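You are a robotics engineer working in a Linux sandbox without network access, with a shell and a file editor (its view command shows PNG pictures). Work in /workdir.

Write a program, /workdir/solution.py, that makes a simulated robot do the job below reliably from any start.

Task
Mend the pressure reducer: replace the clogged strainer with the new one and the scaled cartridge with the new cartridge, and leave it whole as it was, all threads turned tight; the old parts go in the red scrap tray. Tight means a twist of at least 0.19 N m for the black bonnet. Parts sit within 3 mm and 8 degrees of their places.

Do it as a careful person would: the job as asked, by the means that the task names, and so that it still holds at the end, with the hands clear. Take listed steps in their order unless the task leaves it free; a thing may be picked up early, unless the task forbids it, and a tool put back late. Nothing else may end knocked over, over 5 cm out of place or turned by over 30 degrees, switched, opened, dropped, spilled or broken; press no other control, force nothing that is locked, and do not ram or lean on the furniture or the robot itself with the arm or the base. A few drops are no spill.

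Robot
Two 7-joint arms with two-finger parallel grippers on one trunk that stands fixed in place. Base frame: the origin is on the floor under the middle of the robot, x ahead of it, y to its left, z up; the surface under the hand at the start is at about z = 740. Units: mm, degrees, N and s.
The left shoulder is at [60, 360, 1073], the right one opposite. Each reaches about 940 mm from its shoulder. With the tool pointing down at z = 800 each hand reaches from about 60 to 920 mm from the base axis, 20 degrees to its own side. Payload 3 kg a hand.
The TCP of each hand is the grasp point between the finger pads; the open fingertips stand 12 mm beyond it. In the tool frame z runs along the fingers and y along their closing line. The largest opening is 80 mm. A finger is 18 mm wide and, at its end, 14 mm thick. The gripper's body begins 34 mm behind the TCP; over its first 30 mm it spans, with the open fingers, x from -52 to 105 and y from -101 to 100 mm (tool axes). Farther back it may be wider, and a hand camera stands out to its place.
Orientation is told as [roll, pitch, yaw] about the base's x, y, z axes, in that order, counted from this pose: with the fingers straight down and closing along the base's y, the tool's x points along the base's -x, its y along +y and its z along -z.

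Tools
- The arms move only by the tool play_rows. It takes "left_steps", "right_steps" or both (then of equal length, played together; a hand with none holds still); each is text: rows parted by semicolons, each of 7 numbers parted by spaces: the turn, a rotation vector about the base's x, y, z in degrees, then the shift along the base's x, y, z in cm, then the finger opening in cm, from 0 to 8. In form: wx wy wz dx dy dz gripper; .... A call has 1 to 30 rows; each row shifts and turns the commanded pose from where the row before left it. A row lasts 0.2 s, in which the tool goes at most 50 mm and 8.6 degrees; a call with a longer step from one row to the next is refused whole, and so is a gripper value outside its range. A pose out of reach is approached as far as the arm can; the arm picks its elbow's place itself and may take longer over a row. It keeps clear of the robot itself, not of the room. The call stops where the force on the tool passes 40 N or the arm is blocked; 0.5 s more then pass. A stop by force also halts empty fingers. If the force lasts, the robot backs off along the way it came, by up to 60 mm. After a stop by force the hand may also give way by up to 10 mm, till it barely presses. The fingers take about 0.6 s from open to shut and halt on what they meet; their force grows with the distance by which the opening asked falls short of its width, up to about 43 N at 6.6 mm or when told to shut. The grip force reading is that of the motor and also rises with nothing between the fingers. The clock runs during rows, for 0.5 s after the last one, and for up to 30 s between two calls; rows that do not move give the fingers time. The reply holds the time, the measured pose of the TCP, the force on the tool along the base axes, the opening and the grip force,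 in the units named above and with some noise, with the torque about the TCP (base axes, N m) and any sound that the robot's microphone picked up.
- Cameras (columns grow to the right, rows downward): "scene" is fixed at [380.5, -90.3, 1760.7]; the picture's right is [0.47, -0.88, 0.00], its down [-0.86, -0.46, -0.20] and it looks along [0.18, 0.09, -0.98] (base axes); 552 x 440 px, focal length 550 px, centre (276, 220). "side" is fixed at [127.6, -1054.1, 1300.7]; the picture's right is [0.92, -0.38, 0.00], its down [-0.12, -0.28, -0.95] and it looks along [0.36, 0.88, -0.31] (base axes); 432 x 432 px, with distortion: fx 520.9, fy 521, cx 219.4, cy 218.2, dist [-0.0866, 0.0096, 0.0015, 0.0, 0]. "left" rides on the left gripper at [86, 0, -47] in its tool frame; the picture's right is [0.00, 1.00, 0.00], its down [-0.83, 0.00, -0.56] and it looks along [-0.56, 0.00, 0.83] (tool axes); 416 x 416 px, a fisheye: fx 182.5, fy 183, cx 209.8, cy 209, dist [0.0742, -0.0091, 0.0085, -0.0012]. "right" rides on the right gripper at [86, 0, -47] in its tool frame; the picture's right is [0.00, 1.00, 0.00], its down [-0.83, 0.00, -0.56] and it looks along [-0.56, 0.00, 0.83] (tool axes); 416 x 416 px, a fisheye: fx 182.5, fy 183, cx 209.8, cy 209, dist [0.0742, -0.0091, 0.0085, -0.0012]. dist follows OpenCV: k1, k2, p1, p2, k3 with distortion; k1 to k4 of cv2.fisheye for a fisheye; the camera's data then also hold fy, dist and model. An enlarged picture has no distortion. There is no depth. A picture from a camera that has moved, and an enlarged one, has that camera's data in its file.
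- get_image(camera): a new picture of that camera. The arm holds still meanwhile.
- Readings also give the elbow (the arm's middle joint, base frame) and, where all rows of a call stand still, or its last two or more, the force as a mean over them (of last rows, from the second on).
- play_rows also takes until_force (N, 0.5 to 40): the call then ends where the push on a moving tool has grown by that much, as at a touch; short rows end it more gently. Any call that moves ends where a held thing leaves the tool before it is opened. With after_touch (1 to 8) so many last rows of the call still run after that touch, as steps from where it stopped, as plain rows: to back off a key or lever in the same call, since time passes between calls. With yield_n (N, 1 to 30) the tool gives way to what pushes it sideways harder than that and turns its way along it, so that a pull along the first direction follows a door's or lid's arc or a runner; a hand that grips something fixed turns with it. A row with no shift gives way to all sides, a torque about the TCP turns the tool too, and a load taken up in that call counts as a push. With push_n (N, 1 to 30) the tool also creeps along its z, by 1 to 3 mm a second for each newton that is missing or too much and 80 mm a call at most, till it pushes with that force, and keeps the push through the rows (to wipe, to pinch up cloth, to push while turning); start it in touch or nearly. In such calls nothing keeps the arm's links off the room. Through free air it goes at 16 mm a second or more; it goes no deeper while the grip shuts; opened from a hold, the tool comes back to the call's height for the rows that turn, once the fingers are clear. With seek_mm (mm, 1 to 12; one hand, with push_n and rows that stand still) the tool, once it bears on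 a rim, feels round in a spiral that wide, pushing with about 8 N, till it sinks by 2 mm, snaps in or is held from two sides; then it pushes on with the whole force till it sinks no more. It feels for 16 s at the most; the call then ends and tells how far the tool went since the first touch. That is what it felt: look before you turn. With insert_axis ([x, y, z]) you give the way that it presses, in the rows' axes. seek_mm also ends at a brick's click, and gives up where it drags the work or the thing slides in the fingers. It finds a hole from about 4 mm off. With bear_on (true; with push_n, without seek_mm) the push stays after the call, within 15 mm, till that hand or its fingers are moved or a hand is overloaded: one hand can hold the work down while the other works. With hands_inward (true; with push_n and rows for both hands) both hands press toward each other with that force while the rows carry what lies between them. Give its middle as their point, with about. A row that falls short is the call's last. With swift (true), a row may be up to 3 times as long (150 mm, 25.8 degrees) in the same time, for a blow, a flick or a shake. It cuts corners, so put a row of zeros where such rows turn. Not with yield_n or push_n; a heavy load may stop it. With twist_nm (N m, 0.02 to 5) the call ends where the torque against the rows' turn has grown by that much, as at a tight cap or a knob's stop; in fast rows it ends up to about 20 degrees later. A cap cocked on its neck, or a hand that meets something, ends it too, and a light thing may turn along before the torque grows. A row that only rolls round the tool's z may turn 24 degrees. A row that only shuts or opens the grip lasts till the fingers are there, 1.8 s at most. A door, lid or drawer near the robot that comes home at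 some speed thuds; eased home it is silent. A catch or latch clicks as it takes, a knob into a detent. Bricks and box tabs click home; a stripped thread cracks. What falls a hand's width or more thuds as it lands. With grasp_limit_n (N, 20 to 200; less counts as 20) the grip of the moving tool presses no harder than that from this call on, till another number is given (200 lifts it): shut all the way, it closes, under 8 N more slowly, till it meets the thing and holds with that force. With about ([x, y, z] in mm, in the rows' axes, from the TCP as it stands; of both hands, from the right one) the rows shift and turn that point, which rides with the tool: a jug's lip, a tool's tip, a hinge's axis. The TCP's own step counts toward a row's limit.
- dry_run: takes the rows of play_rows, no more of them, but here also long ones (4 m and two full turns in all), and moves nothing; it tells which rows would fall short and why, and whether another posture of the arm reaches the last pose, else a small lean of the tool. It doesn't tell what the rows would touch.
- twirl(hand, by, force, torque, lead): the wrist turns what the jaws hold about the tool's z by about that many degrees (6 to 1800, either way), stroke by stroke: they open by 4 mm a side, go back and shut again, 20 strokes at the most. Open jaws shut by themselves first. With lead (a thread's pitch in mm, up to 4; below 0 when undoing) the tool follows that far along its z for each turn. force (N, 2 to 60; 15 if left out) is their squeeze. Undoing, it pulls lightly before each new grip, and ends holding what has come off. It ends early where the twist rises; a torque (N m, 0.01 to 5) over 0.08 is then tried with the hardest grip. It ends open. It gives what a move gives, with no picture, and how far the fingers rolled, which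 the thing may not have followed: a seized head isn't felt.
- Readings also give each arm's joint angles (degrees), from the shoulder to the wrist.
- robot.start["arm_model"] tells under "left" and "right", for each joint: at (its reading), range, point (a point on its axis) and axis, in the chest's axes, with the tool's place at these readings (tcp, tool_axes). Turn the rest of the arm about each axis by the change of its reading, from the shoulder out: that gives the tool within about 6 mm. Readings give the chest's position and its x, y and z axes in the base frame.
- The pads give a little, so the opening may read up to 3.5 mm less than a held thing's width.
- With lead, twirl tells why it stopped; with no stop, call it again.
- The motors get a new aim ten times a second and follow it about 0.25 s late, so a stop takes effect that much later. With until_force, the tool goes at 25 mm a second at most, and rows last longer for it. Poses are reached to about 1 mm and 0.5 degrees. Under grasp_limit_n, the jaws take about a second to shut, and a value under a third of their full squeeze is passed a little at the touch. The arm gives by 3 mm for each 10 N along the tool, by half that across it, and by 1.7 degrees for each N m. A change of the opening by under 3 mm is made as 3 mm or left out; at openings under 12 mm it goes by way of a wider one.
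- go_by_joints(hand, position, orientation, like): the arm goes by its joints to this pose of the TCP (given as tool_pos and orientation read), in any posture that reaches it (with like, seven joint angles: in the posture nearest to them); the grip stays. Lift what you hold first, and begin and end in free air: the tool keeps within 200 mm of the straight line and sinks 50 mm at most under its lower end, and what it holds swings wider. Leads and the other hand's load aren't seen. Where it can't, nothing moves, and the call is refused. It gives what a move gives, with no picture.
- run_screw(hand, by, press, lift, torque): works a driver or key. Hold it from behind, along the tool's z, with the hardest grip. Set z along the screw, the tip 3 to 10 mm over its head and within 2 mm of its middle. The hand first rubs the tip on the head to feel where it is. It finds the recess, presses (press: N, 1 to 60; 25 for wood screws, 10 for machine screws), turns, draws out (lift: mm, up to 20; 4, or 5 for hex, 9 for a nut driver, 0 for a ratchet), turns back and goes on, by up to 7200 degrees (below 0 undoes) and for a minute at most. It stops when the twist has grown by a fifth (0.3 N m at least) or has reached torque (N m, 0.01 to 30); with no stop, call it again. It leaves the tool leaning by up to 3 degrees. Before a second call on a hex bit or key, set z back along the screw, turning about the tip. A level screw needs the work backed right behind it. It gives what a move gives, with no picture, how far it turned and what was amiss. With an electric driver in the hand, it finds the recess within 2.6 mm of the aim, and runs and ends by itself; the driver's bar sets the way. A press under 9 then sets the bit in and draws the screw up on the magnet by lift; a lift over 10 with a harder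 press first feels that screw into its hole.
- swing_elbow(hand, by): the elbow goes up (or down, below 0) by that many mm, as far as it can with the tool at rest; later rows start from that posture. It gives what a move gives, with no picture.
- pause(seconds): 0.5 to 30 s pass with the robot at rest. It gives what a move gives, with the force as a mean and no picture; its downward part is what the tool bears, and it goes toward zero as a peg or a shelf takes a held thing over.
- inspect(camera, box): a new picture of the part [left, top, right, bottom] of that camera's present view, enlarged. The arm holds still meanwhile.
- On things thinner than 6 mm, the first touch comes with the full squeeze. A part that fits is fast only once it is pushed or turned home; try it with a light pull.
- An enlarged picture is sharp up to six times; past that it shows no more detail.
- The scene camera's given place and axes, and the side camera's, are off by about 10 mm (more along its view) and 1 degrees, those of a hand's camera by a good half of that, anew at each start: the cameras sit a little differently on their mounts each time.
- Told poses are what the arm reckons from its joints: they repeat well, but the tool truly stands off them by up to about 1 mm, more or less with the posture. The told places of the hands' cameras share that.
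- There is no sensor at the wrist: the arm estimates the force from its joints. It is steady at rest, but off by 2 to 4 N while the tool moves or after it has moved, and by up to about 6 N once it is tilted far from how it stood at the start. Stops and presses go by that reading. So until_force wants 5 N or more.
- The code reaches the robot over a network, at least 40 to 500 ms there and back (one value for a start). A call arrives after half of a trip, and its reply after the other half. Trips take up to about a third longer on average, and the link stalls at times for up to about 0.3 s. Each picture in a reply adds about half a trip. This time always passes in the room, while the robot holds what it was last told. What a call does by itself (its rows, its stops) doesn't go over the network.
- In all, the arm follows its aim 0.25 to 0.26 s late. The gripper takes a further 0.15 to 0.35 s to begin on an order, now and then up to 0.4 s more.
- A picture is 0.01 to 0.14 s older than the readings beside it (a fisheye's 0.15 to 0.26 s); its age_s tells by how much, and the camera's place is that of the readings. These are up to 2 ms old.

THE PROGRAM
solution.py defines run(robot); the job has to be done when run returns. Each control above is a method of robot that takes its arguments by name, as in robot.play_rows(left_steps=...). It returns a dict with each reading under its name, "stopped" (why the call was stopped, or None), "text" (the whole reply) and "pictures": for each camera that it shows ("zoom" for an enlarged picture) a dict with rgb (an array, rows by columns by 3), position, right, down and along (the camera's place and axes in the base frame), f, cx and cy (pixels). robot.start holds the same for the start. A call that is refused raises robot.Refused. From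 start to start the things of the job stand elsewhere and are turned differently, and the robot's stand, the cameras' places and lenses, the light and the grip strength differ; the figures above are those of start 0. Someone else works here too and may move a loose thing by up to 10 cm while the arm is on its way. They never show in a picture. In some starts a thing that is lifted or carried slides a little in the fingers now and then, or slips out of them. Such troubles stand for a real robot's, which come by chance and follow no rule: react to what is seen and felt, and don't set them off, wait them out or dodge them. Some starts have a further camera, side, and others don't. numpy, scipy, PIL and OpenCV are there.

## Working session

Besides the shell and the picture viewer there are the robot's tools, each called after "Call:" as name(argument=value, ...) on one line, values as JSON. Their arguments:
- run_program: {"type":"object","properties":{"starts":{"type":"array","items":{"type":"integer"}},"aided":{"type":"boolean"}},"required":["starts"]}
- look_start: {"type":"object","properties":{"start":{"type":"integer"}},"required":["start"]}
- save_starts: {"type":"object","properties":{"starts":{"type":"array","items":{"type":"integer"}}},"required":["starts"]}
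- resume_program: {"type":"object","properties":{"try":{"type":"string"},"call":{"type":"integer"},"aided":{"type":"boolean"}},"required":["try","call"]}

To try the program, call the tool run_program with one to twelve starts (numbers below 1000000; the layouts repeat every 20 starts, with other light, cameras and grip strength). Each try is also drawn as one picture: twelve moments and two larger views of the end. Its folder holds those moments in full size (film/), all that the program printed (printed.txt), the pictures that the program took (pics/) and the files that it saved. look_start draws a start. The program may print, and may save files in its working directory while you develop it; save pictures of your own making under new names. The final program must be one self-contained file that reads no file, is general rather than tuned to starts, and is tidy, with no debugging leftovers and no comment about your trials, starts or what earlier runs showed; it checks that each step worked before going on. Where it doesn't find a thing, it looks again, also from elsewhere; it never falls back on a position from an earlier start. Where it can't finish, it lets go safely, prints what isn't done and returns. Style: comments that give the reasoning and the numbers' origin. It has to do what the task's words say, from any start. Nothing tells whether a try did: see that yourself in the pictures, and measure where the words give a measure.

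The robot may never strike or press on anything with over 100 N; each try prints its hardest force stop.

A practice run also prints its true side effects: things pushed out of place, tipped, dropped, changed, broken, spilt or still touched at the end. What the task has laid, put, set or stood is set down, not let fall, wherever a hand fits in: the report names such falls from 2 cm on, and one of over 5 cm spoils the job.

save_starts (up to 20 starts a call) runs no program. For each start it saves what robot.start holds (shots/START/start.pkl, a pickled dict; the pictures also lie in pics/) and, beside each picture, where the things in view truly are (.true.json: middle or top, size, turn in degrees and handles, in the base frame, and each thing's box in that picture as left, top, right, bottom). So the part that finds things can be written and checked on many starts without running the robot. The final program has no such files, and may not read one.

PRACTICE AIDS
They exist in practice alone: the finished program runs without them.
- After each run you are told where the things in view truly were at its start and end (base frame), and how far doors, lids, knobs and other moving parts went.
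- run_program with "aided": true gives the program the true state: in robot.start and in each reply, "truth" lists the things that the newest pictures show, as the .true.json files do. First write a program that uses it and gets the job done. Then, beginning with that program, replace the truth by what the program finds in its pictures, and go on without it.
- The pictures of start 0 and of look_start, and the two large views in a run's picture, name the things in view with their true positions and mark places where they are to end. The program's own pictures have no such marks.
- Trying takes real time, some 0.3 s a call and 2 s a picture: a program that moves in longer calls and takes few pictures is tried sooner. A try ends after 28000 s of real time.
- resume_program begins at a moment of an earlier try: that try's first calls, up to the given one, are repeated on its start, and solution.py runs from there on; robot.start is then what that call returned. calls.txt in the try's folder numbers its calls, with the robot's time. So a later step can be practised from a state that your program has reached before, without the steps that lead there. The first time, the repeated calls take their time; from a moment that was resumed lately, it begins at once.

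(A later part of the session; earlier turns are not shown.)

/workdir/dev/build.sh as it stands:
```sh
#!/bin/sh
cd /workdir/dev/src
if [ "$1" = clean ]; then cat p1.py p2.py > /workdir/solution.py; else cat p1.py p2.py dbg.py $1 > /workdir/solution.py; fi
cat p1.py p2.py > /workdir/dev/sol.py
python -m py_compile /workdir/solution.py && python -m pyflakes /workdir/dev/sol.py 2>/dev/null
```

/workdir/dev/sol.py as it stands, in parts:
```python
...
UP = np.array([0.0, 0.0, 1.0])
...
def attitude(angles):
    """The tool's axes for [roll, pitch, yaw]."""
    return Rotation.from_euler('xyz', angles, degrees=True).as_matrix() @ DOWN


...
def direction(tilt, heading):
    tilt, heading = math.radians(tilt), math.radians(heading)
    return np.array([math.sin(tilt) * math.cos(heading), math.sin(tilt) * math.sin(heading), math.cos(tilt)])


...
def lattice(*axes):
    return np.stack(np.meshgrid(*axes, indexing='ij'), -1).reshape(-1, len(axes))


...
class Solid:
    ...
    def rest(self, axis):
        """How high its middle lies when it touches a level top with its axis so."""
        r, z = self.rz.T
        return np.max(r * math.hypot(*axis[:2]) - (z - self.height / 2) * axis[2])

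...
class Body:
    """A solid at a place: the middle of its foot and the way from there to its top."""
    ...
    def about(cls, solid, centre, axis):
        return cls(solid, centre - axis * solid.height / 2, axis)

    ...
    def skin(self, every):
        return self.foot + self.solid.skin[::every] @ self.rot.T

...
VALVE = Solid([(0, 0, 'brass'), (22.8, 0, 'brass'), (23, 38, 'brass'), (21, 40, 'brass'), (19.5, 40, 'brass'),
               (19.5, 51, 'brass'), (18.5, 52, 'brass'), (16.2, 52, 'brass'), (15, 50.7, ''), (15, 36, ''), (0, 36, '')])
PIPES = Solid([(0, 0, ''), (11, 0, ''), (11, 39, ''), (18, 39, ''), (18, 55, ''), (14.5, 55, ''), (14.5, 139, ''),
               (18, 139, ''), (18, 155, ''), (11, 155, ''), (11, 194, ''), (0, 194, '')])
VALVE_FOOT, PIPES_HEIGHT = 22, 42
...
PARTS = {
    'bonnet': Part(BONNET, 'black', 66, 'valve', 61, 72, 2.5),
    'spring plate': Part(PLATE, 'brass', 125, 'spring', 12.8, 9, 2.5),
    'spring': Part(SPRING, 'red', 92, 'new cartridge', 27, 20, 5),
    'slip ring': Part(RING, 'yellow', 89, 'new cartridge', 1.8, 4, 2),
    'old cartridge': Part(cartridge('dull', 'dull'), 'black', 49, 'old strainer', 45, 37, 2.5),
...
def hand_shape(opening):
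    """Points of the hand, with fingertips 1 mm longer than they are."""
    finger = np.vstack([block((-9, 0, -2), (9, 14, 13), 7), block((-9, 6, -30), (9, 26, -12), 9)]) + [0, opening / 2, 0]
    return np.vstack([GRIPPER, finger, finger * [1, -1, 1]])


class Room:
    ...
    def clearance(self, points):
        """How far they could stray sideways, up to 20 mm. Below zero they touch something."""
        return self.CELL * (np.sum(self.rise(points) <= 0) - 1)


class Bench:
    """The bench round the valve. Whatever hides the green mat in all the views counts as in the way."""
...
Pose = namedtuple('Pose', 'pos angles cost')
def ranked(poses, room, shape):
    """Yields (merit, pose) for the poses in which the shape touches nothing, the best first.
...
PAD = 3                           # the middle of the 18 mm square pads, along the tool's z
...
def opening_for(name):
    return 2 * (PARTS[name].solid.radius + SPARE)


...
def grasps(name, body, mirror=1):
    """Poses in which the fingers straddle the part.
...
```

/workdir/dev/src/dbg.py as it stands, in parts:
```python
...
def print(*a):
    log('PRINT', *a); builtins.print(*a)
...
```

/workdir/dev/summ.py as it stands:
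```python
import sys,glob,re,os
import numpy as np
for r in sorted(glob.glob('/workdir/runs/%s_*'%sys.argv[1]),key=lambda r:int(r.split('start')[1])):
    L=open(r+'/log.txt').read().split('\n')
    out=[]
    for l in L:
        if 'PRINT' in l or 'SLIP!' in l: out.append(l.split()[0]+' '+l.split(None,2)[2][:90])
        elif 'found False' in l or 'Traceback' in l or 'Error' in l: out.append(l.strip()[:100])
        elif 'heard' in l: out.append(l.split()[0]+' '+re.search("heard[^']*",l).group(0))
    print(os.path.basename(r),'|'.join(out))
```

```bash
cd /workdir && sed -n 150,220p runs/022_start17/log.txt; dev/build.sh x3.py; tail -3 solution.py
```

```text
 466.0     chose [534.8 -34.7 842.3] [  0.   0. 110.] cost 1.1 clear 20
 472.6     fit #92 new cartridge sc 0.72 foot [534.4 -33.6 788.6] tilt 0.1 shift [-1.2 -0.3 -0.2] err [-0.7  0.4  0.1] 0
 472.6   lower slip ring r [534.9 -34.1 872.1] [  0.    0.  109.8] 36.5
 472.6     fit #93 slip ring sc 0.66 foot [533.8 -34.4 858.9] tilt 0.3 shift [-1.  -0.4  0.1] err [-1.2  0.6 -0.1] 0
 479.3      >> [535.0, -33.1, 841.8] [0.0, 0.0, 109.8] 36.5 [-0.9, -2.3, 0.6] ['stopped in row 19 (right hand): the force on the tool changed by as much as was asked; the commanded pose now ']
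 479.3     fit #94 slip ring sc 0.63 foot [534.5 -33.5 828.8] tilt 0.2 shift [ 0.6 -0.1  0.2] err [-0.5  0.4 -0.2] 0
 479.3   short by -0.21
 479.3   release slip ring r [535.  -33.1 841.8] [  0.    0.  109.8] 36.5
 483.6     fit #95 slip ring sc 0.71 foot [534.5 -33.5 828.7] tilt 0.3 shift [-0.   0.  -0.1] err [-0.6  0.5 -0.3] 0
 483.6 PICK SPRING r [534.8 -33.  887.2] [  0.1   0.  109.8] 50.4
 483.6     chose [710.4 -69.8 775.6] [ 0  0 65] cost 1.71 clear 16
 489.4     fit #97 spring sc 0.76 foot [710.4 -70.  736.4] tilt 0.8 shift [ 0.2  0.1 -0.1] err [-0.4  3.2 -4.6] 0
 496.4   fit spring r [710.9 -69.7 775.4] [ 0.2 -0.3 65.2] 24.0
 496.4     chose [535.1 -34.  871.3] [ 0.  0. 65.] cost 0.65 clear 20
 503.4     fit #98 new cartridge sc 0.64 foot [534.8 -33.3 788.4] tilt 0.2 shift [ 0.4  0.4 -0.2] err [-0.2  0.8 -0.1] 0
 503.4   lower spring r [535.6 -34.1 898.7] [ 0.2 -0.2 65.1] 24.0
 503.4     fit #99 spring sc 0.62 foot [534.  -34.7 861.7] tilt 1.7 shift [-1.2  0.1  2. ] err [ 0.   2.9 -2.2] 0
 510.0     fit #100 spring sc 0.65 foot [534.6 -34.8 827.6] tilt 1.5 shift [ 0.1 -1.8 -2.8] err [-0.4  0.7 -5.3] 0
 510.0   short by -4.7
 510.0   release spring r [536.1 -32.5 867.4] [ 0.2 -0.3 65.2] 23.5
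 514.0     fit #101 spring sc 0.72 foot [534.7 -33.4 831.1] tilt 2.0 shift [-0.2  0.8  3.5] err [-0.6  1.1 -1.8] 0
 514.0 PICK SPRING PLATE r [535.5 -32.4 912.6] [-0.2  0.  64.7] 36.5
 514.0     chose [ 630.6 -195.   764.5] [ 0  0 50] cost 0.8 clear 20
 521.2     fit #103 spring plate sc 0.7 foot [ 630.9 -195.   739.7] tilt 0.2 shift [ 0.3 -0.   0. ] err [-0.1  1.  -0.3] 0
 527.6   fit spring plate r [ 631.5 -194.8  764.5] [ 0.1  0.2 49.9] 13.2
 527.6     chose [535.1 -34.4 890.1] [ 0.  0. 50.] cost 0.5 clear 20
 535.1     fit #104 spring sc 0.64 foot [534.7 -34.3 830.3] tilt 0.1 shift [ 0.3 -0.3 -0.8] err [-0.4  0.7 -2.6] 0
 535.1   lower spring plate r [535.6 -33.8 906.1] [ 0.   0.2 49.9] 13.2
 535.1     fit #105 spring plate sc 0.65 foot [534.7 -34.  881.1] tilt 0.4 shift [-0.3  0.1 -0.2] err [-0.3  0.1  0.1] 0
 540.0      >> [535.7, -34.6, 889.4] [0.0, 0.2, 49.9] 13.2 [-0.8, -1.7, 1.5] ['stopped in row 10 (right hand): the force on the tool changed by as much as was asked; the commanded pose now ']
 540.0     fit #106 spring plate sc 0.68 foot [534.9 -34.5 864.7] tilt 0.2 shift [0.  0.3 0.3] err [-0.1  0.6 -0.3] 0
 540.0   short by -0.6
 540.0   release spring plate r [535.7 -34.6 889.4] [ 0.   0.2 49.9] 13.2
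 544.5     fit #107 spring plate sc 0.7 foot [534.8 -34.7 864.9] tilt 0.2 shift [-0.1 -0.2  0.2] err [-0.2  0.3 -0.1] 0
 544.5 PICK BONNET r [535.4 -34.6 934.6] [ 0.   0.2 49.9] 37.2
 544.5     chose [631.2 -98.7 812.8] [ 0  0 20] cost 0.85 clear 20
 549.3     fit #109 bonnet sc 0.64 foot [631.2 -98.7 740.2] tilt 0.2 shift [-0.1 -0.   0.4] err [-1.   0.3  0.2] 0
 556.5   fit bonnet r [631.  -99.2 813.6] [ 0.1 -0.4 20.2] 36.2
 556.5     chose [534.8 -34.8 886.7] [ 0.  0. 20.] cost 0.2 clear 20
 563.1     fit #110 valve sc 0.59 foot [534.2 -35.3 761.4] tilt 1.1 shift [ 0.2 -0.4 -0.7]
 563.1   lower bonnet r [534.5 -34.4 972.4] [ 0.1 -0.4 20.2] 36.2
 563.1     fit #111 bonnet sc 0.65 foot [534.9 -34.  898.5] tilt 0.2 shift [ 0.2 -0.1 -0.5] err [-0.2  0.  -0.5] 0
 578.1      >> [534.9, -34.6, 886.8] [0.0, 0.1, 19.9] 36.0 [0.0, -0.9, 1.1] ['stopped in row 26 (right hand): the force on the tool changed by as much as was asked; the commanded pose now ']
 578.1     fit #112 bonnet sc 0.62 foot [534.8 -34.1 813.2] tilt 0.2 shift [-0.4  0.2  0.3] err [-0.4  0.9  0.2] 0
 578.1   short by -0.12
 578.1   release bonnet r [534.9 -34.6 886.8] [ 0.   0.1 19.9] 36.0
 582.5     fit #113 bonnet sc 0.65 foot [534.8 -34.5 813.4] tilt 0.2 shift [-0.2 -0.3  0.2] err [-0.4  0.5  0.4] 0
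 582.5 PICK BONNET r [535.  -34.7 940.5] [ 0.   0.1 19.9] 61.2
 582.5     chose [534.5 -34.5 886.4] [ 0  0 20] cost 0.26 clear 20
 584.6     fit #115 bonnet sc 0.64 foot [534.8 -34.5 813.4] tilt 0.2 shift [-0.   0.1  0. ] err [-0.4  0.6  0.4] 0
 592.1   tighten bonnet r [534.5 -34.9 886.8] [-0.1  0.1 19.8] 36.0
 667.8      >> [535.7, -35.3, 879.7] [0.0, -0.1, -30.3] 36.0 [0.0, -0.6, 0.0] ['stopped in row 16 (right hand): the torque grew by the amount asked; the commanded pose is now the measured on']
 674.4       twist 0.07
 677.3       twist 0.45
 678.6       twist 0.59
 679.8       twist 0.37
 681.1       twist 0.28
 682.4       twist 0.71
 683.7       twist 0.61
 685.0       twist 0.52
 685.0     fit #116 bonnet sc 0.61 foot [534.6 -34.4 805.9] tilt 0.2 shift [ 0.2  0.8 -0.9] err [-0.6  0.7 -0.1] 0
 685.0   release bonnet r [534.4 -35.6 880.2] [ 0.   0.1 49.5] 36.0
 690.1     fit #117 bonnet sc 0.63 foot [534.6 -34.6 806.5] tilt 0.3 shift [-0.2 -0.2  0.6] err [-0.7  0.4  0.5] 0
 690.1   recheck old cartridge r [535.1 -35.2 932.9] [ 0.   0.1 48.4] 61.2
 690.1   confirm r [535.1 -35.2 932.9] [ 0.   0.1 48.4] 61.2
 696.7     idn #118 old cartridge sc 0.64 foot [452.1 163.4 743.7] tilt 0.2 shift [ 0.5  0.2 -0. ] err [0.1 0.5 0.2] 0
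 696.7   recheck old strainer r [451.2 162.9 873.2] [ 0.  -0.1  0.5] 61.2
 696.7   confirm r [451.2 162.9 873.2] [ 0.  -0.1  0.5] 61.2
 700.4     idn #119 old strainer sc 0.65 foot [499.4 156.6 744. ] tilt 0.3 shift [0.2 0.1 0.3] err [0.3 0.6 0.5] 0
 700.4 PRINT Done.
 705.1 END bonnet [535.0, -35.0, 857.0] 0
            return f(**kw)
        return call
SEED, RATE, MOST = 1, 0.1, 3
```

Call:
run_program(starts=[1,4,6,8,11,13], aided=true)

```text
start 1: the program ran to its end; ended at 459 s after 307 calls; force stops 0; side effects: none; picture: runs/023_start1/film.png
truly, at the start (base frame, mm): new strainer middle [481.0, -183.0, 759.0], turned 10.0 degrees; new cartridge middle [585.0, -136.0, 769.0], turned -48.0 degrees; black bonnet middle [485.0, -35.0, 857.0], turned -90.0 degrees; scrap top [421.0, 160.0, 744.0], turned -109.0 degrees; long cut tube middle [542.0, 260.0, 754.0], turned 0.0 degrees; red scrap tray middle [421.0, 160.0, 754.0], turned -109.0 degrees; long cut tube middle [590.0, 260.0, 754.0], turned 0.0 degrees; long cut tube middle [638.0, 260.0, 754.0], turned 0.0 degrees; red-handled ball valve middle [454.0, 349.0, 765.0], turned -84.0 degrees
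truly, at the end (base frame, mm): new strainer middle [486.0, -35.0, 803.0], turned 9.0 degrees; new cartridge middle [486.0, -36.0, 818.0], turned -48.0 degrees; yellow slip ring middle [662.0, -15.0, 744.0], turned 149.0 degrees; red valve spring middle [582.0, -196.0, 760.0], turned -120.0 degrees; brass spring plate middle [645.0, -146.0, 751.0], turned -135.0 degrees; black bonnet middle [581.0, -66.0, 791.0], turned -88.0 degrees; clogged strainer middle [445.0, 151.0, 763.0], turned -90.0 degrees; scaled cartridge middle [401.0, 167.0, 773.0], turned -90.0 degrees; scrap top [421.0, 160.0, 744.0], turned -109.0 degrees; red scrap tray middle [421.0, 160.0, 754.0], turned -109.0 degrees; pressure reducer leaflet middle [821.0, -10.0, 873.0], turned -83.0 degrees; blue-handled ball valve middle [434.0, 562.0, 765.0], turned -98.0 degrees; bright end cap middle [400.0, 505.0, 747.0], turned 90.0 degrees; bright end cap middle [394.0, 450.0, 747.0], turned 90.0 degrees; bright copper elbow middle [467.0, 456.0, 749.0], turned 155.0 degrees; bright end cap middle [402.0, 395.0, 747.0], turned 90.0 degrees
Trouble: the held thing left the tool
Stopped: there is no room for the hand at the slip ring. Not done: fit the slip ring, fit the spring, fit the spring plate, fit the bonnet, tighten the bonnet

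start 4: the program ran to its end; ended at 677 s after 457 calls; force stops 0; side effects: none; picture: runs/023_start4/film.png
truly, at the start (base frame, mm): new strainer middle [457.0, -12.0, 759.0], turned -73.0 degrees; new cartridge middle [439.0, -93.0, 769.0], turned 178.0 degrees; black bonnet middle [535.0, 15.0, 857.0], turned -90.0 degrees; scrap top [667.0, 31.0, 744.0], turned 124.0 degrees; long cut tube middle [592.0, 310.0, 754.0], turned 0.0 degrees; long cut tube middle [640.0, 310.0, 754.0], turned 0.0 degrees; blue soldering case middle [745.0, -470.0, 759.0], turned -90.0 degrees; long cut tube middle [688.0, 310.0, 754.0], turned 0.0 degrees; bright copper tee middle [447.0, 336.0, 749.0], turned 175.0 degrees; red-handled ball valve middle [504.0, 399.0, 765.0], turned -84.0 degrees; red scrap tray middle [667.0, 31.0, 754.0], turned 124.0 degrees
truly, at the end (base frame, mm): new strainer middle [534.0, 16.0, 803.0], turned -72.0 degrees; new cartridge middle [534.0, 16.0, 818.0], turned 178.0 degrees; black bonnet middle [535.0, 15.0, 857.0], turned 92.0 degrees; clogged strainer middle [646.0, 18.0, 763.0], turned -60.0 degrees; scaled cartridge middle [686.0, 45.0, 773.0], turned -90.0 degrees; scrap top [667.0, 31.0, 744.0], turned 124.0 degrees; red scrap tray middle [667.0, 31.0, 754.0], turned 124.0 degrees; pressure reducer leaflet middle [866.0, 19.0, 873.0], turned -90.0 degrees; bright end cap middle [444.0, 500.0, 747.0], turned 90.0 degrees; bright end cap middle [452.0, 445.0, 747.0], turned 90.0 degrees; red-handled ball valve middle [504.0, 399.0, 765.0], turned -84.0 degrees; long cut tube middle [640.0, 310.0, 754.0], turned 0.0 degrees; bright end cap middle [450.0, 555.0, 747.0], turned 90.0 degrees; long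 cut tube middle [688.0, 310.0, 754.0], turned 0.0 degrees; long cut tube middle [592.0, 310.0, 754.0], turned 0.0 degrees; blue-handled ball valve middle [484.0, 612.0, 765.0], turned -98.0 degrees
Done.

start 6: the program ran to its end; ended at 482 s after 323 calls; force stops 0; side effects: none; picture: runs/023_start6/film.png
truly, at the start (base frame, mm): new strainer middle [457.0, -44.0, 759.0], turned 60.0 degrees; new cartridge middle [646.0, -158.0, 769.0], turned -4.0 degrees; black bonnet middle [585.0, 15.0, 857.0], turned -90.0 degrees; scrap top [534.0, 195.0, 744.0], turned -101.0 degrees; long cut tube middle [642.0, 310.0, 754.0], turned 0.0 degrees; long cut tube middle [690.0, 310.0, 754.0], turned 0.0 degrees; red scrap tray middle [534.0, 195.0, 754.0], turned -101.0 degrees; long cut tube middle [738.0, 310.0, 754.0], turned 0.0 degrees; red-handled ball valve middle [554.0, 399.0, 765.0], turned -84.0 degrees; bright copper tee middle [497.0, 336.0, 749.0], turned 175.0 degrees; bright end cap middle [502.0, 445.0, 747.0], turned 90.0 degrees; bright copper elbow middle [568.0, 506.0, 749.0], turned 155.0 degrees; pressure reducer leaflet middle [863.0, -13.0, 873.0], turned -89.0 degrees
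truly, at the end (base frame, mm): new strainer middle [586.0, 15.0, 803.0], turned 61.0 degrees; new cartridge middle [586.0, 15.0, 818.0], turned -4.0 degrees; red valve spring middle [568.0, -130.0, 760.0], turned -30.0 degrees; brass spring plate middle [713.0, -145.0, 751.0], turned 60.0 degrees; black bonnet middle [681.0, -48.0, 791.0], turned -87.0 degrees; clogged strainer middle [559.0, 189.0, 763.0], turned -90.0 degrees; scaled cartridge middle [513.0, 200.0, 773.0], turned -90.0 degrees; scrap top [534.0, 195.0, 744.0], turned -101.0 degrees; bright end cap middle [494.0, 500.0, 747.0], turned 90.0 degrees; bright end cap middle [502.0, 445.0, 747.0], turned 90.0 degrees; bright end cap middle [500.0, 555.0, 747.0], turned 90.0 degrees; red-handled ball valve middle [554.0, 399.0, 765.0], turned -84.0 degrees; blue-handled ball valve middle [534.0, 612.0, 765.0], turned -98.0 degrees; bright copper elbow middle [568.0, 506.0, 749.0], turned 155.0 degrees; bright copper tee middle [497.0, 336.0, 749.0], turned 175.0 degrees
Trouble: the spring may have been moved
Trouble: the held thing left the tool
Stopped: there is no room for the hand at the slip ring. Not done: fit the slip ring, fit the spring, fit the spring plate, fit the bonnet, tighten the bonnet

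start 8: the program ran to its end; ended at 811 s after 483 calls; force stops 0; side effects: none; picture: runs/023_start8/film.png
truly, at the start (base frame, mm): new strainer middle [425.0, -87.0, 759.0], turned -178.0 degrees; new cartridge middle [549.0, -234.0, 769.0], turned 153.0 degrees; black bonnet middle [535.0, -85.0, 857.0], turned -90.0 degrees; scrap top [491.0, 93.0, 744.0], turned -86.0 degrees; long cut tube middle [640.0, 210.0, 754.0], turned 0.0 degrees; long cut tube middle [592.0, 210.0, 754.0], turned 0.0 degrees; long cut tube middle [688.0, 210.0, 754.0], turned 0.0 degrees; red-handled ball valve middle [504.0, 299.0, 765.0], turned -84.0 degrees; red scrap tray middle [491.0, 93.0, 754.0], turned -86.0 degrees
truly, at the end (base frame, mm): new strainer middle [535.0, -86.0, 803.0], turned -178.0 degrees; new cartridge middle [535.0, -86.0, 818.0], turned 153.0 degrees; black bonnet middle [535.0, -85.0, 857.0], turned -71.0 degrees; clogged strainer middle [516.0, 94.0, 763.0], turned -89.0 degrees; scaled cartridge middle [468.0, 92.0, 773.0], turned -105.0 degrees; scrap top [491.0, 93.0, 744.0], turned -86.0 degrees; red scrap tray middle [491.0, 93.0, 754.0], turned -86.0 degrees; long cut tube middle [592.0, 210.0, 754.0], turned 0.0 degrees; bright copper tee middle [447.0, 236.0, 749.0], turned 175.0 degrees; long cut tube middle [640.0, 210.0, 754.0], turned 0.0 degrees; red-handled ball valve middle [504.0, 299.0, 765.0], turned -84.0 degrees; long cut tube middle [688.0, 210.0, 754.0], turned 0.0 degrees; bright end cap middle [452.0, 345.0, 747.0], turned 90.0 degrees; blue-handled ball valve middle [484.0, 512.0, 765.0], turned -98.0 degrees; pressure reducer leaflet middle [809.0, -82.0, 873.0], turned -107.0 degrees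; bright end cap middle [450.0, 455.0, 747.0], turned 90.0 degrees
Trouble: the tray has been moved
Trouble: the held thing left the tool
Done.

start 11: the program ran to its end; ended at 299 s after 188 calls; force stops 0; side effects: none; picture: runs/023_start11/film.png
truly, at the start (base frame, mm): new strainer middle [693.0, 26.0, 759.0], turned -14.0 degrees; new cartridge middle [679.0, -174.0, 769.0], turned 154.0 degrees; black bonnet middle [535.0, -85.0, 857.0], turned -90.0 degrees; scrap top [481.0, 118.0, 744.0], turned -98.0 degrees; red-handled ball valve middle [504.0, 299.0, 765.0], turned -84.0 degrees; long cut tube middle [592.0, 210.0, 754.0], turned 0.0 degrees; bright copper tee middle [447.0, 236.0, 749.0], turned 175.0 degrees; long cut tube middle [640.0, 210.0, 754.0], turned 0.0 degrees; red scrap tray middle [481.0, 118.0, 754.0], turned -98.0 degrees; bright end cap middle [452.0, 345.0, 747.0], turned 90.0 degrees; long cut tube middle [688.0, 210.0, 754.0], turned 0.0 degrees; bright copper elbow middle [518.0, 406.0, 749.0], turned 155.0 degrees; bright end cap middle [444.0, 400.0, 747.0], turned 90.0 degrees
truly, at the end (base frame, mm): new strainer middle [693.0, 26.0, 759.0], turned -14.0 degrees; new cartridge middle [679.0, -174.0, 769.0], turned 154.0 degrees; yellow slip ring middle [731.0, -55.0, 744.0], turned -175.0 degrees; red valve spring middle [679.0, -228.0, 760.0], turned -90.0 degrees; brass spring plate middle [630.0, -228.0, 751.0], turned 165.0 degrees; black bonnet middle [631.0, -117.0, 791.0], turned -85.0 degrees; clogged strainer middle [535.0, -85.0, 803.0], turned -90.0 degrees; scaled cartridge middle [535.0, -85.0, 818.0], turned -90.0 degrees; scrap top [481.0, 118.0, 744.0], turned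 -98.0 degrees; red scrap tray middle [481.0, 118.0, 754.0], turned -98.0 degrees; blue-handled ball valve middle [484.0, 512.0, 765.0], turned -98.0 degrees; bright end cap middle [450.0, 455.0, 747.0], turned 90.0 degrees; bright end cap middle [444.0, 400.0, 747.0], turned 90.0 degrees; medium cut tube middle [558.0, 572.0, 778.0], turned 90.0 degrees; long cut tube middle [592.0, 210.0, 754.0], turned 0.0 degrees; bright copper tee middle [457.0, 584.0, 749.0], turned -172.0 degrees
Trouble: the held thing left the tool
Stopped: there is no room for the hand at the slip ring. Not done: take off the slip ring, scrap the old cartridge, scrap the old strainer, fit the new strainer, fit the new cartridge, fit the slip ring, fit the spring, fit the spring plate, fit the bonnet, tighten the bonnet

start 13: the program ran to its end; ended at 776 s after 488 calls; force stops 0; side effects: none; picture: runs/023_start13/film.png
truly, at the start (base frame, mm): new strainer middle [442.0, -42.0, 759.0], turned -111.0 degrees; new cartridge middle [616.0, 20.0, 769.0], turned 67.0 degrees; black bonnet middle [535.0, -85.0, 857.0], turned -90.0 degrees; scrap top [473.0, 123.0, 744.0], turned -71.0 degrees; red-handled ball valve middle [504.0, 299.0, 765.0], turned -84.0 degrees; long cut tube middle [592.0, 210.0, 754.0], turned 0.0 degrees; red scrap tray middle [473.0, 123.0, 754.0], turned -71.0 degrees; bright copper tee middle [447.0, 236.0, 749.0], turned 175.0 degrees; long cut tube middle [640.0, 210.0, 754.0], turned 0.0 degrees; long cut tube middle [688.0, 210.0, 754.0], turned 0.0 degrees; bright end cap middle [452.0, 345.0, 747.0], turned 90.0 degrees
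truly, at the end (base frame, mm): new strainer middle [536.0, -85.0, 803.0], turned -110.0 degrees; new cartridge middle [536.0, -86.0, 818.0], turned 67.0 degrees; yellow slip ring middle [537.0, -86.0, 833.0], turned 150.0 degrees; red valve spring middle [585.0, -156.0, 755.0], turned -33.0 degrees; brass spring plate middle [708.0, 3.0, 752.0], turned -93.0 degrees; black bonnet middle [632.0, -148.0, 791.0], turned -87.0 degrees; clogged strainer middle [450.0, 114.0, 763.0], turned -90.0 degrees; scaled cartridge middle [496.0, 133.0, 773.0], turned -59.0 degrees; scrap top [473.0, 123.0, 744.0], turned -71.0 degrees; red scrap tray middle [473.0, 123.0, 754.0], turned -71.0 degrees; blue-handled ball valve middle [484.0, 512.0, 765.0], turned -98.0 degrees; bright end cap middle [450.0, 455.0, 747.0], turned 90.0 degrees; bright end cap middle [444.0, 400.0, 747.0], turned 90.0 degrees; medium cut tube middle [558.0, 572.0, 778.0], turned 90.0 degrees; long cut tube middle [592.0, 210.0, 754.0], turned 0.0 degrees; bright copper tee middle [457.0, 584.0, 749.0], turned -172.0 degrees
Trouble: stopped in row 13 (right hand): the held thing left the tool
Trouble: the held thing left the tool
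Trouble: the held thing left the tool
Trouble: the held thing left the tool
Stopped: there is no room for the hand at the spring. Not done: fit the spring, fit the spring plate, fit the bonnet, tighten the bonnet
```

```bash
cd /workdir && python dev/summ.py 023; for s in 1 6 11; do echo == $s; grep -A32 'SLIP!' runs/023_start$s/log.txt | cut -c1-190 | head -40; done
```

```text
023_start1 437.6 slip ring [662.4, -15.7, 777.0]|437.6 Trouble: the held thing left the tool|454.4 Stopped: there is no room for the hand at the slip ring. Not done: fit the slip ring, fit 
023_start4 673.1 Done.
023_start6 354.0 Trouble: the spring may have been moved|440.4 heard: thud, thud|440.4 slip ring [554.6, -34.5, 873.1]|440.4 Trouble: the held thing left the tool|481.9 Stopped: there is no room for the hand at the slip ring. Not done: fit the slip ring, fit 
023_start8 364.3 Trouble: the tray has been moved|593.1 bonnet [631.0, -148.7, 839.3]|593.1 Trouble: the held thing left the tool|806.1 Done.
023_start11 278.6 heard: thud|279.8 slip ring [731.5, -54.7, 870.4]|279.8 Trouble: the held thing left the tool|292.9 Stopped: there is no room for the hand at the slip ring. Not done: take off the slip ring,
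023_start13 535.9 heard: thud|535.9 Trouble: stopped in row 13 (right hand): the held thing left the tool|641.0 spring plate [719.5, -77.4, 812.8]|641.0 Trouble: the held thing left the tool|716.5 spring plate [698.8, -12.3, 826.8]|716.5 Trouble: the held thing left the tool|754.5 spring [599.3, -158.2, 884.6]|754.5 Trouble: the held thing left the tool|770.9 Stopped: there is no room for the hand at the spring. Not done: fit the spring, fit the sp
== 1
 437.6 SLIP! slip ring [662.4, -15.7, 777.0]
 437.6 PRINT Trouble: the held thing left the tool
 437.6 RECOVER SLIP RING r [662.4 -15.7 777. ] [ 0.1  0.  -9.9] 29.8
 443.0 FIND SLIP RING r [662.5 -16.1 807. ] [ 0.1  0.  -9.9] 49.9
 443.0     idn #90 slip ring sc 0.3 foot [647.5 -15.2 766. ] tilt 175.7 hd -103 shift [-14.5   0.   -5.4] err [-14.6  -0.5  18. ] 0
 443.0     idn #91 slip ring sc 0.82 foot [662.7 -15.7 748.1] tilt 179.9 hd 161 shift [ 1.  -0.9 -0.1] err [ 0.6 -0.7  0.1] 0
 443.0   confirm r [662.5 -16.1 807. ] [ 0.1  0.  -9.9] 49.9
 450.3     idn #92 slip ring sc 0.82 foot [663.  -15.6 747.6] tilt 179.8 hd 124 shift [ 0.3  0.1 -0.5] err [ 1.  -0.6 -0.4] 0
 450.3   found True cpu 5.83
 450.3   recheck new cartridge r [662.4 -16.1 867.9] [0.1 0.  0. ] 49.9
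 450.3   confirm r [662.4 -16.1 867.9] [0.1 0.  0. ] 49.9
 454.4     idn #93 new cartridge sc 0.68 foot [487.2 -35.9 788.9] tilt 0.2 shift [ 0.  -0.6  0.1] err [1.1 0.1 0.4] 0
 454.4 PICK SLIP RING r [487.  -35.4 917.8] [-0.2  0.  -0.1] 49.9
 454.4     chose NONE
 454.4     chose NONE
 454.4     chose NONE
 454.4     chose NONE
 454.4     chose NONE
 454.4     chose NONE
 454.4 PRINT Stopped: there is no room for the hand at the slip ring. Not done: fit the slip ring, fit the spring, fit the spring plate, fit the bonnet, tighten the bonnet
 458.9 END bonnet [581.0, -66.0, 791.0] 0
 458.9 END spring [582.0, -196.0, 760.0] 0
 458.9 END spring plate [645.0, -146.0, 751.0] 0
 458.9 END slip ring [662.0, -15.0, 744.0] 0
 458.9 END old cartridge [401.0, 167.0, 773.0] 0
 458.9 END old strainer [445.0, 151.0, 763.0] 0
 458.9 END new strainer [486.0, -35.0, 803.0] 0
 458.9 END new cartridge [486.0, -36.0, 818.0] 0
== 6
 440.4 SLIP! slip ring [554.6, -34.5, 873.1]
 440.4 PRINT Trouble: the held thing left the tool
 440.4 RECOVER SLIP RING r [554.6 -34.5 873.1] [-0.1 -0.1 19.9] 30.4
 445.7 FIND SLIP RING r [554.3 -34.6 902.7] [-0.1 -0.1 19.9] 50.4
 445.7     idn #91 slip ring sc 0.16 foot [536.3 -31.8 866.4] tilt 53.6 hd 0 shift [-15.5   3.    6.8] err [374.5   3.2 818.8] 0
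 445.7     idn #92 slip ring sc 0.24 foot [578.9  13.5 847.8] tilt 49.9 hd -19 shift [-4.  -2.2 12.5] err [416.8  47.5 800.4] 0
 445.7     idn #93 slip ring sc 0.54 foot [659.2 386.7 762.8] tilt 131.6 hd 178 shift [-5.6  0.   2.4] err [491.2 421.8 710.2] 0
 445.7     idn #94 slip ring sc 0.44 foot [657.5 406.9 752.5] tilt 48.4 hd -1 shift [-1.3  0.1 -2.7] err [495.5 441.8 705.1] 0
 445.7   confirm r [554.3 -34.6 902.7] [-0.1 -0.1 19.9] 50.4
 462.3     idn #95 slip ring sc 0.44 foot [662.6 403.5 763.3] tilt 118.2 hd 179 shift [ 2.9 16.7  1.2] err [494.1 438.5 711.4] 0
 465.5     idn #96 slip ring sc 0.46 foot [656.8 399.7 754.4] tilt 36.1 hd -1 shift [ 3.  12.9 -2.6] err [494.2 434.7 707.6] 0
 465.5   found True cpu 10.97
 465.5   recheck new cartridge l [606.  384.4 868.2] [  0.1 -29.9   2.5] 79.9
 465.5   confirm l [606.  384.4 868.2] [  0.1 -29.9   2.5] 79.9
 475.2     idn #97 new cartridge sc 0.75 foot [586.8  15.3 788.8] tilt 0.3 shift [ 0.   0.2 -0.5] err [0.7 0.3 0.3] 0
 475.2 PICK SLIP RING r [586.8  14.9 918.8] [0.1 0.3 0.1] 50.4
 481.9     chose NONE
 481.9     chose NONE
 481.9     chose NONE
 481.9     chose NONE
 481.9     chose NONE
 481.9     chose NONE
 481.9 PRINT Stopped: there is no room for the hand at the slip ring. Not done: fit the slip ring, fit the spring, fit the spring plate, fit the bonnet, tighten the bonnet
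 481.9 END bonnet [681.0, -48.0, 791.0] 0
 481.9 END spring [568.0, -130.0, 760.0] 0
 481.9 END spring plate [713.0, -145.0, 751.0] 0
 481.9 END slip ring [165.0, -35.0, 50.0] 0
 481.9 END old cartridge [513.0, 200.0, 773.0] 0
 481.9 END old strainer [559.0, 189.0, 763.0] 0
 481.9 END new strainer [586.0, 15.0, 803.0] 0
 481.9 END new cartridge [586.0, 15.0, 818.0] 0
== 11
 279.8 SLIP! slip ring [731.5, -54.7, 870.4]
 279.8 PRINT Trouble: the held thing left the tool
 279.8 RECOVER SLIP RING r [731.5 -54.7 870.4] [ 0.1  0.1 -5.2] 29.7
 285.2 FIND SLIP RING r [731.4 -54.3 900.4] [ 0.1  0.1 -5.2] 49.7
 285.2     idn #53 slip ring sc 0.81 foot [731.8 -54.4 747.1] tilt 179.4 hd 113 shift [ 0.6 -1.5 -0.9] err [ 0.8  0.7 -0.9] 0
 285.2   confirm r [731.4 -54.3 900.4] [ 0.1  0.1 -5.2] 49.7
 288.8     idn #54 slip ring sc 0.82 foot [731.7 -54.8 747.2] tilt 179.5 hd 107 shift [-0.1 -0.5  0.1] err [ 0.7  0.2 -0.8] 0
 288.8   found True cpu 3.65
 288.8   recheck old cartridge r [731.7 -54.2 867.9] [0.1 0.1 0.3] 49.7
 288.8   confirm r [731.7 -54.2 867.9] [0.1 0.1 0.3] 49.7
 292.9     idn #55 old cartridge sc 0.57 foot [535.6 -84.8 788.9] tilt 0.4 shift [ 0.5 -0.1 -0.5] err [0.7 0.1 0.4] 0
 292.9 PICK SLIP RING r [535.1 -84.3 919.2] [-0.2 -0.1 -0.2] 49.7
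 292.9     chose NONE
 292.9     chose NONE
 292.9     chose NONE
 292.9     chose NONE
 292.9     chose NONE
 292.9     chose NONE
 292.9 PRINT Stopped: there is no room for the hand at the slip ring. Not done: take off the slip ring, scrap the old cartridge, scrap the old strainer, fit the new strainer, fit the new car
 298.8 END bonnet [631.0, -117.0, 791.0] 0
 298.8 END spring [679.0, -228.0, 760.0] 0
 298.8 END spring plate [630.0, -228.0, 751.0] 0
 298.8 END slip ring [731.0, -55.0, 744.0] 0
 298.8 END old cartridge [535.0, -85.0, 818.0] 0
 298.8 END old strainer [535.0, -85.0, 803.0] 0
 298.8 END new strainer [693.0, 26.0, 759.0] 0
 298.8 END new cartridge [679.0, -174.0, 769.0] 0
```

```bash
cd /workdir && grep -n -A400 'Trouble: stopped' runs/023_start13/log.txt | cut -c1-190 | grep -v 'twist' | tail -120
```

```text
173: 535.9 PRINT Trouble: stopped in row 13 (right hand): the held thing left the tool
174- 535.9 RECOVER SPRING PLATE r [ 662.2 -228.7  901.2] [  0.2  -0.1 -24.8] 6.7
175- 541.5 FIND SPRING PLATE r [ 662.1 -228.7  931.2] [  0.2  -0.1 -24.8] 26.7
176- 541.5     idn #102 spring plate sc 0.61 foot [ 752.1 -165.6  761.3] tilt 179.3 hd -13 shift [-2.2 -0.7  0. ] err [-1.8 -0.7 -0.7] 180
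177- 541.5   confirm r [ 662.1 -228.7  931.2] [  0.2  -0.1 -24.8] 26.7
178- 547.3     idn #103 spring plate sc 0.62 foot [ 752.5 -165.3  761.8] tilt 179.4 hd -168 shift [0.2 0.4 0.6] err [-1.6 -0.3 -0.2] 180
179- 547.3   found True cpu 6.0
180- 547.3   recheck spring r [ 751.9 -165.9  865.9] [0.1 0.2 0.1] 26.7
181- 547.3   confirm r [ 751.9 -165.9  865.9] [0.1 0.2 0.1] 26.7
182- 554.5     idn #104 spring sc 0.79 foot [534.9 -85.2 869.4] tilt 179.5 hd -135 shift [0.3 0.3 1.2] err [-0.2 -0.3 -1.7] 0
183- 554.5 PICK SPRING r [534.5 -85.1 949.2] [0.1 0.  0. ] 26.7
184- 554.5     chose [534.8 -85.3 860.2] [0 0 5] cost 6.26 clear 20
185- 557.4     fit #106 spring sc 0.83 foot [535.1 -85.4 869.9] tilt 179.4 hd -164 shift [ 0.2 -0.2  0.5] err [-0.1 -0.5 -1.2] 0
186- 564.0   park spring r [535.  -86.1 858.9] [0.1 0.1 5.1] 24.2
187- 564.0     chose [ 598.9 -228.7  766.4] [  0.   0. 110.] cost 3.2 clear 20
188- 564.0   spot [  64. -144.    0.] [  0.   0. 110.] cpu 0.74
189- 575.0   lower spring r [ 598.8 -229.   778.5] [  0.    0.  110.3] 24.2
190- 575.0     fit #108 spring sc 0.55 foot [ 597.8 -226.9  748.8] tilt 0.5 shift [-0.3  2.5 -2.5] err [-2.1  2.2 -3.1] 0
191- 579.1     fit #109 spring sc 0.61 foot [ 599.1 -229.2  738.3] tilt 2.4 shift [-0.1  0.2  0.5] err [-1.3  2.5 -2.7] 0
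192- 579.1   short by -0.95
193- 579.1   release spring r [ 599.7 -230.9  767.5] [  0.    0.  110.3] 24.2
194- 583.5     fit #110 spring sc 0.77 foot [ 598.5 -229.1  736.6] tilt 0.4 shift [-0.5  0.2 -1.6] err [-1.4  2.  -4.3] 0
195- 583.5 PICK SPRING r [ 599.3 -230.4  812.9] [  0.    0.  110.3] 36.2
196- 583.5     chose [ 598.6 -228.9  775.6] [  0   0 110] cost 1.15 clear 20
197- 589.3     fit #112 spring sc 0.8 foot [ 598.7 -228.8  736.6] tilt 0.3 shift [ 0.3  0.2 -0. ] err [-1.2  2.2 -4.3] 0
198- 595.9   fit spring r [ 598.8 -229.   775.3] [  0.    0.  109.8] 23.8
199- 595.9     chose [534.5 -85.2 869.9] [  0.   0. 110.] cost 1.1 clear 20
200- 602.7     fit #113 new cartridge sc 0.71 foot [534.9 -85.  787.3] tilt 0.2 shift [-0.8  0.4  0.3] err [-1.  -0.  -1.2] 0
201- 602.7   lower spring r [534.  -85.2 896.8] [ -0.1   0.1 110.2] 23.8
202- 602.7     fit #114 spring sc 0.62 foot [534.1 -85.4 858.8] tilt 1.2 shift [-0.   0.1  0.7] err [-2.   2.  -4.1] 0
203- 609.4     fit #115 spring sc 0.57 foot [535.1 -85.  829.8] tilt 1.6 shift [-0.2 -0.1  0.3] err [-1.   2.6 -3.1] 0
204- 609.4   short by -1.38
205- 609.4   release spring r [535.2 -84.6 867.6] [ -0.1   0.1 110.2] 23.8
206- 613.8     fit #116 spring sc 0.73 foot [534.8 -84.9 827.9] tilt 0.9 shift [-0.3  0.4 -1.9] err [-1.2  2.4 -5. ] 0
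207- 613.8 PICK SPRING PLATE r [535.1 -85.2 912.8] [ -0.1   0.1 109.7] 35.8
208- 613.8     chose [ 750.9 -165.8  754.6] [  0 -15  20] cost 55.83 clear 8
209- 622.2     fit #118 spring plate sc 0.63 foot [ 751.6 -166.2  761.3] tilt 178.9 hd 22 shift [-0.6 -0.8 -0.6] err [-2.2 -1.1 -0.7] 180
210- 628.8   park spring plate r [ 750.5 -166.4  755.4] [ -0.2 -14.9  19.8] 23.4
211- 628.8      dry right hand would fall short: row 3, 4, 5 (row 3: the arm is stretched; short by 51.0 mm and 25.0 degrees; no clear posture reaches the last pose from here; it does with t
212- 628.8      dry right hand would fall short: row 4, 5, 6 (row 4: the arm is stretched; short by 6.0 mm and 3.0 degrees; no clear posture reaches the last pose from here; it does with the
213- 628.8     chose [696.2 -10.4 754.9] [  0.   46.9 110. ] cost 2.9 clear 20
214- 628.8   spot [160.  80.   0.] [  0.   46.9 110. ] cpu 4.47
215- 641.0 SLIP! spring plate [719.5, -77.4, 812.8]
216- 641.0 PRINT Trouble: the held thing left the tool
217- 641.0 RECOVER SPRING PLATE r [719.5 -77.4 812.8] [ 0.  20.3 71.6] 17.4
218- 646.8 FIND SPRING PLATE r [719.9 -77.1 842.7] [ 0.  20.3 71.6] 37.4
219- 646.8     idn #120 spring plate sc 0.52 foot [724.9 -61.4 753.7] tilt 117.4 hd -109 shift [-0.7 -1.6 -1.6] err [-0.3  0.4 -2.4] 117
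220- 646.8   confirm r [719.9 -77.1 842.7] [ 0.  20.3 71.6] 37.4
221- 654.6     idn #121 spring plate sc 0.58 foot [724.4 -61.5 753.8] tilt 117.0 hd -109 shift [-0.5 -0.2  0.2] err [-0.8  0.2 -2.2] 117
222- 654.6   found True cpu 5.53
223- 654.6   recheck spring r [721.5 -70.5 866.8] [-0.1 -0.1 -0.2] 37.4
224- 654.6   confirm r [721.5 -70.5 866.8] [-0.1 -0.1 -0.2] 37.4
225- 661.1     idn #122 spring sc 0.73 foot [534.3 -86.7 828.3] tilt 3.9 shift [ 0.7 -2.1  0.4] err [-0.5  0.3 -4.7] 0
226- 661.1 PICK SPRING PLATE r [534.9 -84.5 946.8] [-0.1 -0.1 -0.1] 37.4
227- 661.1     chose [721.3 -70.6 755.5] [  0.  -15.   71.1] cost 37.24 clear 4
228- 670.0     fit #124 spring plate sc 0.62 foot [724.6 -61.6 754.1] tilt 117.0 hd -109 shift [ 0.2 -0.1  0.3] err [-0.6  0.1 -1.9] 117
229- 676.5   park spring plate r [721.5 -70.8 754.6] [  0.  -14.6  71.2] 23.5
230- 676.5      dry right hand would fall short: row 3, 4, 5 (row 3: the arm is stretched; short by 19.0 mm and 13.0 degrees; no clear posture reaches the last pose from here; it does with t
231- 676.5      dry right hand would fall short: row 5 (row 5: the arm is stretched; short by 40.0 mm and 0.0 degrees; no clear posture reaches the last pose from here; it does with the tool
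232- 676.5     chose [696.   -9.2 755. ] [  0.   44.6 110. ] cost 1.88 clear 20
233- 676.5   spot [160.  80.   0.] [  0.   44.6 110. ] cpu 4.28
234- 686.7   lower spring plate r [695.3  -9.5 766.9] [ -0.1  44.6 110. ] 23.5
235- 686.7     fit #126 spring plate sc 0.7 foot [693.8  -4.3 758.3] tilt 57.4 hd -70 shift [0.1 1.  0. ] err [-0.  -0.1 -1.8] 57
236- 691.1     fit #127 spring plate sc 0.71 foot [695.   -4.7 744.7] tilt 55.0 hd -70 shift [ 0.3  0.3 -0.1] err [ 0.  -0.2 -1.9] 55
237- 691.1   short by -0.41
238- 691.1   release spring plate r [696.   -9.8 753.7] [  0.   47.1 110. ] 23.5
239- 695.6     fit #128 spring plate sc 0.7 foot [695.5  -4.9 743.1] tilt 51.0 hd -65 shift [ 1.1  0.6 -1. ] err [-0.8  0.4 -2. ] 51
240- 695.6 PICK SPRING PLATE r [696.5 -10.  799.4] [  0.   47.1 110. ] 37.4
241- 695.6     chose [699.2 -12.6 754.6] [  0.  -15.  115.2] cost 16.56 clear 20
242- 704.0     fit #130 spring plate sc 0.73 foot [695.5  -5.  743.5] tilt 50.9 hd -65 shift [-0.  -0.1  0.4] err [-0.8  0.3 -1.6] 51
243- 711.2   park spring plate r [699.  -12.5 755.2] [  0.  -15.  115.3] 23.7
244- 711.2     chose [ 633.4 -231.5  755.2] [  0.   35.9 -40. ] cost 3.51 clear 20
245- 711.2   spot [  96. -144.    0.] [  0.   35.9 -40. ] cpu 0.55
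246- 716.5 SLIP! spring plate [698.8, -12.3, 826.8]
247- 716.5 PRINT Trouble: the held thing left the tool
248- 716.5 RECOVER SPRING PLATE r [698.8 -12.3 826.8] [  0.  -15.  115.3] 16.6
249- 722.3 FIND SPRING PLATE r [698.8 -12.4 856.8] [  0.  -15.  115.3] 36.6
250- 722.3     idn #132 spring plate sc 0.65 foot [699.5   1.6 743.6] tilt 51.0 hd 11 shift [ 1.5 -3.8  0.3] err [-0.1  0.2 -1.5] 51
251- 722.3   confirm r [698.8 -12.4 856.8] [  0.  -15.  115.3] 36.6
252- 731.4     idn #133 spring plate sc 0.62 foot [699.4   1.4 743. ] tilt 50.9 hd 11 shift [-0.1 -0.2 -0.6] err [-0.2  0.  -2.1] 51
253- 731.4   found True cpu 5.87
254- 731.4   recheck spring r [708.8   3.  866. ] [0.3 0.  0. ] 36.6
255- 731.4   confirm r [708.8   3.  866. ] [0.3 0.  0. ] 36.6
256- 737.9     idn #134 spring sc 0.74 foot [535.5 -87.  870. ] tilt 178.1 hd -177 shift [-0.6 -0.4  3.5] err [-1.1 -0.  -1.1] 0
257- 737.9 PICK SPRING r [535.6 -86.5 947.3] [-0.1 -0.2  0. ] 36.6
258- 737.9     chose [534.9 -87.  860.8] [0 0 5] cost 6.73 clear 20
259- 740.8     fit #136 spring sc 0.77 foot [535.6 -87.2 869.6] tilt 179.1 hd -175 shift [ 0.4 -0.2 -0.4] err [-0.7 -0.2 -1.5] 0
260- 747.5   park spring r [535.3 -86.8 861.1] [0.3 0.2 5.1] 23.8
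261- 747.5     chose [ 662.9 -228.6  768.9] [  0.   0. -25.] cost 0.85 clear 20
262- 747.5   spot [ 128. -144.    0.] [  0.   0. -25.] cpu 0.41
263- 754.5 SLIP! spring [599.3, -158.2, 884.6]
264- 754.5 PRINT Trouble: the held thing left the tool
265- 754.5 RECOVER SPRING r [ 599.3 -158.2  884.6] [ 0.1 -0.1 -9.8] 15.8
266- 760.2 FIND SPRING r [ 599.1 -158.1  914.3] [ 0.1 -0.1 -9.8] 35.8
267- 760.2     idn #138 spring sc 0.51 foot [ 568.4 -167.5  765.3] tilt 110.0 hd 39 shift [-0.2  8.8  0.4] err [-2.7 -0.2  3.7] 80
268- 760.2     idn #139 spring sc 0.52 foot [ 567.5 -167.8  764.2] tilt 105.3 hd 39 shift [ -4.6 -11.2   0.1] err [-3.1 -0.2  4.1] 80
269- 760.2     idn #140 spring sc 0.56 foot [ 568.1 -167.8  767. ] tilt 109.7 hd 40 shift [11.4  4.8 -4.5] err [-3.2 -0.2  5.5] 80
270- 760.2   confirm r [ 599.1 -158.1  914.3] [ 0.1 -0.1 -9.8] 35.8
271- 766.5     idn #141 spring sc 0.64 foot [ 566.3 -168.3  766.2] tilt 107.5 hd 39 shift [-1.4 -0.7 -0.1] err [-4.6 -0.9  5.5] 80
272- 766.5   found True cpu 4.63
273- 766.5   recheck new cartridge r [ 581.7 -156.5  866. ] [-0.1  0.3  0. ] 35.8
274- 766.5   confirm r [ 581.7 -156.5  866. ] [-0.1  0.3  0. ] 35.8
275- 770.9     idn #142 new cartridge sc 0.69 foot [536.  -86.2 787.8] tilt 0.2 shift [ 0.9 -1.3  0.4] err [-0.1 -0.3 -0.7] 0
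276- 770.9 PICK SPRING r [535.1 -84.4 916.6] [ 0.1 -0.1 -0.1] 35.8
277- 770.9     chose NONE
278- 770.9     chose NONE
279- 770.9     chose NONE
280- 770.9     chose NONE
281- 770.9     chose NONE
282- 770.9 PRINT Stopped: there is no room for the hand at the spring. Not done: fit the spring, fit the spring plate, fit the bonnet, tighten the bonnet
283- 775.4 END bonnet [632.0, -148.0, 791.0] 0
284- 775.4 END spring [585.0, -156.0, 755.0] 80
285- 775.4 END spring plate [708.0, 3.0, 752.0] 51
286- 775.4 END slip ring [537.0, -86.0, 833.0] 0
287- 775.4 END old cartridge [496.0, 133.0, 773.0] 0
288- 775.4 END old strainer [450.0, 114.0, 763.0] 0
289- 775.4 END new strainer [536.0, -85.0, 803.0] 0
290- 775.4 END new cartridge [536.0, -86.0, 818.0] 0
```

```bash
cd /workdir/dev && cat > g1.py <<'EOF'
import sys
from sol import *
import sol
def bench():
    b=Bench.__new__(Bench); b.centre=np.array([535.,-35,740]); b.tray=None
    reach=np.arange(-400,401,4); b.ground=(b.centre+lattice(reach,reach,[0])).reshape(len(reach),len(reach),3)
    b.behind=b.ground[...,0]-900; b.clutter=np.zeros(b.behind.shape,bool); b.pipe_heading=90
    return b
B=bench(); c=B.centre
fixed=[Body(VALVE,c+UP*VALVE_FOOT),Body.about(PIPES,c+UP*PIPES_HEIGHT,direction(90,90))]
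def stack(name):
    order=['new strainer','new cartridge','slip ring','spring','spring plate','bonnet']
    return [Body(PARTS[n].solid,c+UP*PARTS[n].seat) for n in order[:order.index(name)]]
def g2(name,body,rolls,skews):
    part=PARTS[name]; heading=math.degrees(math.atan2(body.axis[1],body.axis[0])); poses=[]
    for roll,pitch,yaw,sk in itertools.product(rolls,(0,-15,15,30,45),(heading,heading+180),skews):
        a=np.array([roll,pitch,yaw+sk]); rot=attitude(a)
        for back in (0,3,6):
            poses.append(Pose(body.foot+body.axis*part.waist-rot[:,2]*(PAD+back),a,0))
    return poses
rng=np.random.default_rng(0)
for name,tilt in (('new strainer',80),('new cartridge',77),('spring',80),('spring plate',117),('spring plate',51),('bonnet',90),('slip ring',0),('spring plate',0)):
    S=PARTS[name].solid; base=B.room(fixed+stack(name)); res=[]
    while len(res)<120:
        p=c+[*rng.uniform(-130,130,2),0]; ax=direction(tilt,rng.uniform(0,360))
        body=Body.about(S,p+UP*(S.rest(ax)+0.1),ax)
        if base.clearance(body.skin(31))<0: continue
        room=B.room(fixed+stack(name)+[body]) if 0 else base
        op=opening_for(name)
        ok=lambda poses,op=op: next(ranked(poses,room,hand_shape(op)),None) is not None
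        a=ok(grasps(name,body))
        if tilt==0: res.append([a]*4); continue
        b=a or ok(g2(name,body,(-10,10,-18,18),(0,)))
        d=a or ok(g2(name,body,(0,),(-25,25,-45,45)),min(80,op+12))
        e=b or d or ok(g2(name,body,(-10,10),(-25,25,-45,45)),min(80,op+12))
        res.append([a,b,d,e])
    print(name,tilt,np.mean(res,0).round(2))
EOF
OMP_NUM_THREADS=1 python g1.py
```

```text
new strainer 80 [0.82 0.98 1.   1.  ]
new cartridge 77 [0.84 0.98 0.99 1.  ]
spring 80 [0.8  0.93 1.   1.  ]
spring plate 117 [0.7  0.79 0.97 0.98]
spring plate 51 [0.8  0.86 0.98 0.98]
bonnet 90 [0.78 0.92 0.98 0.99]
slip ring 0 [1. 1. 1. 1.]
spring plate 0 [1. 1. 1. 1.]
```

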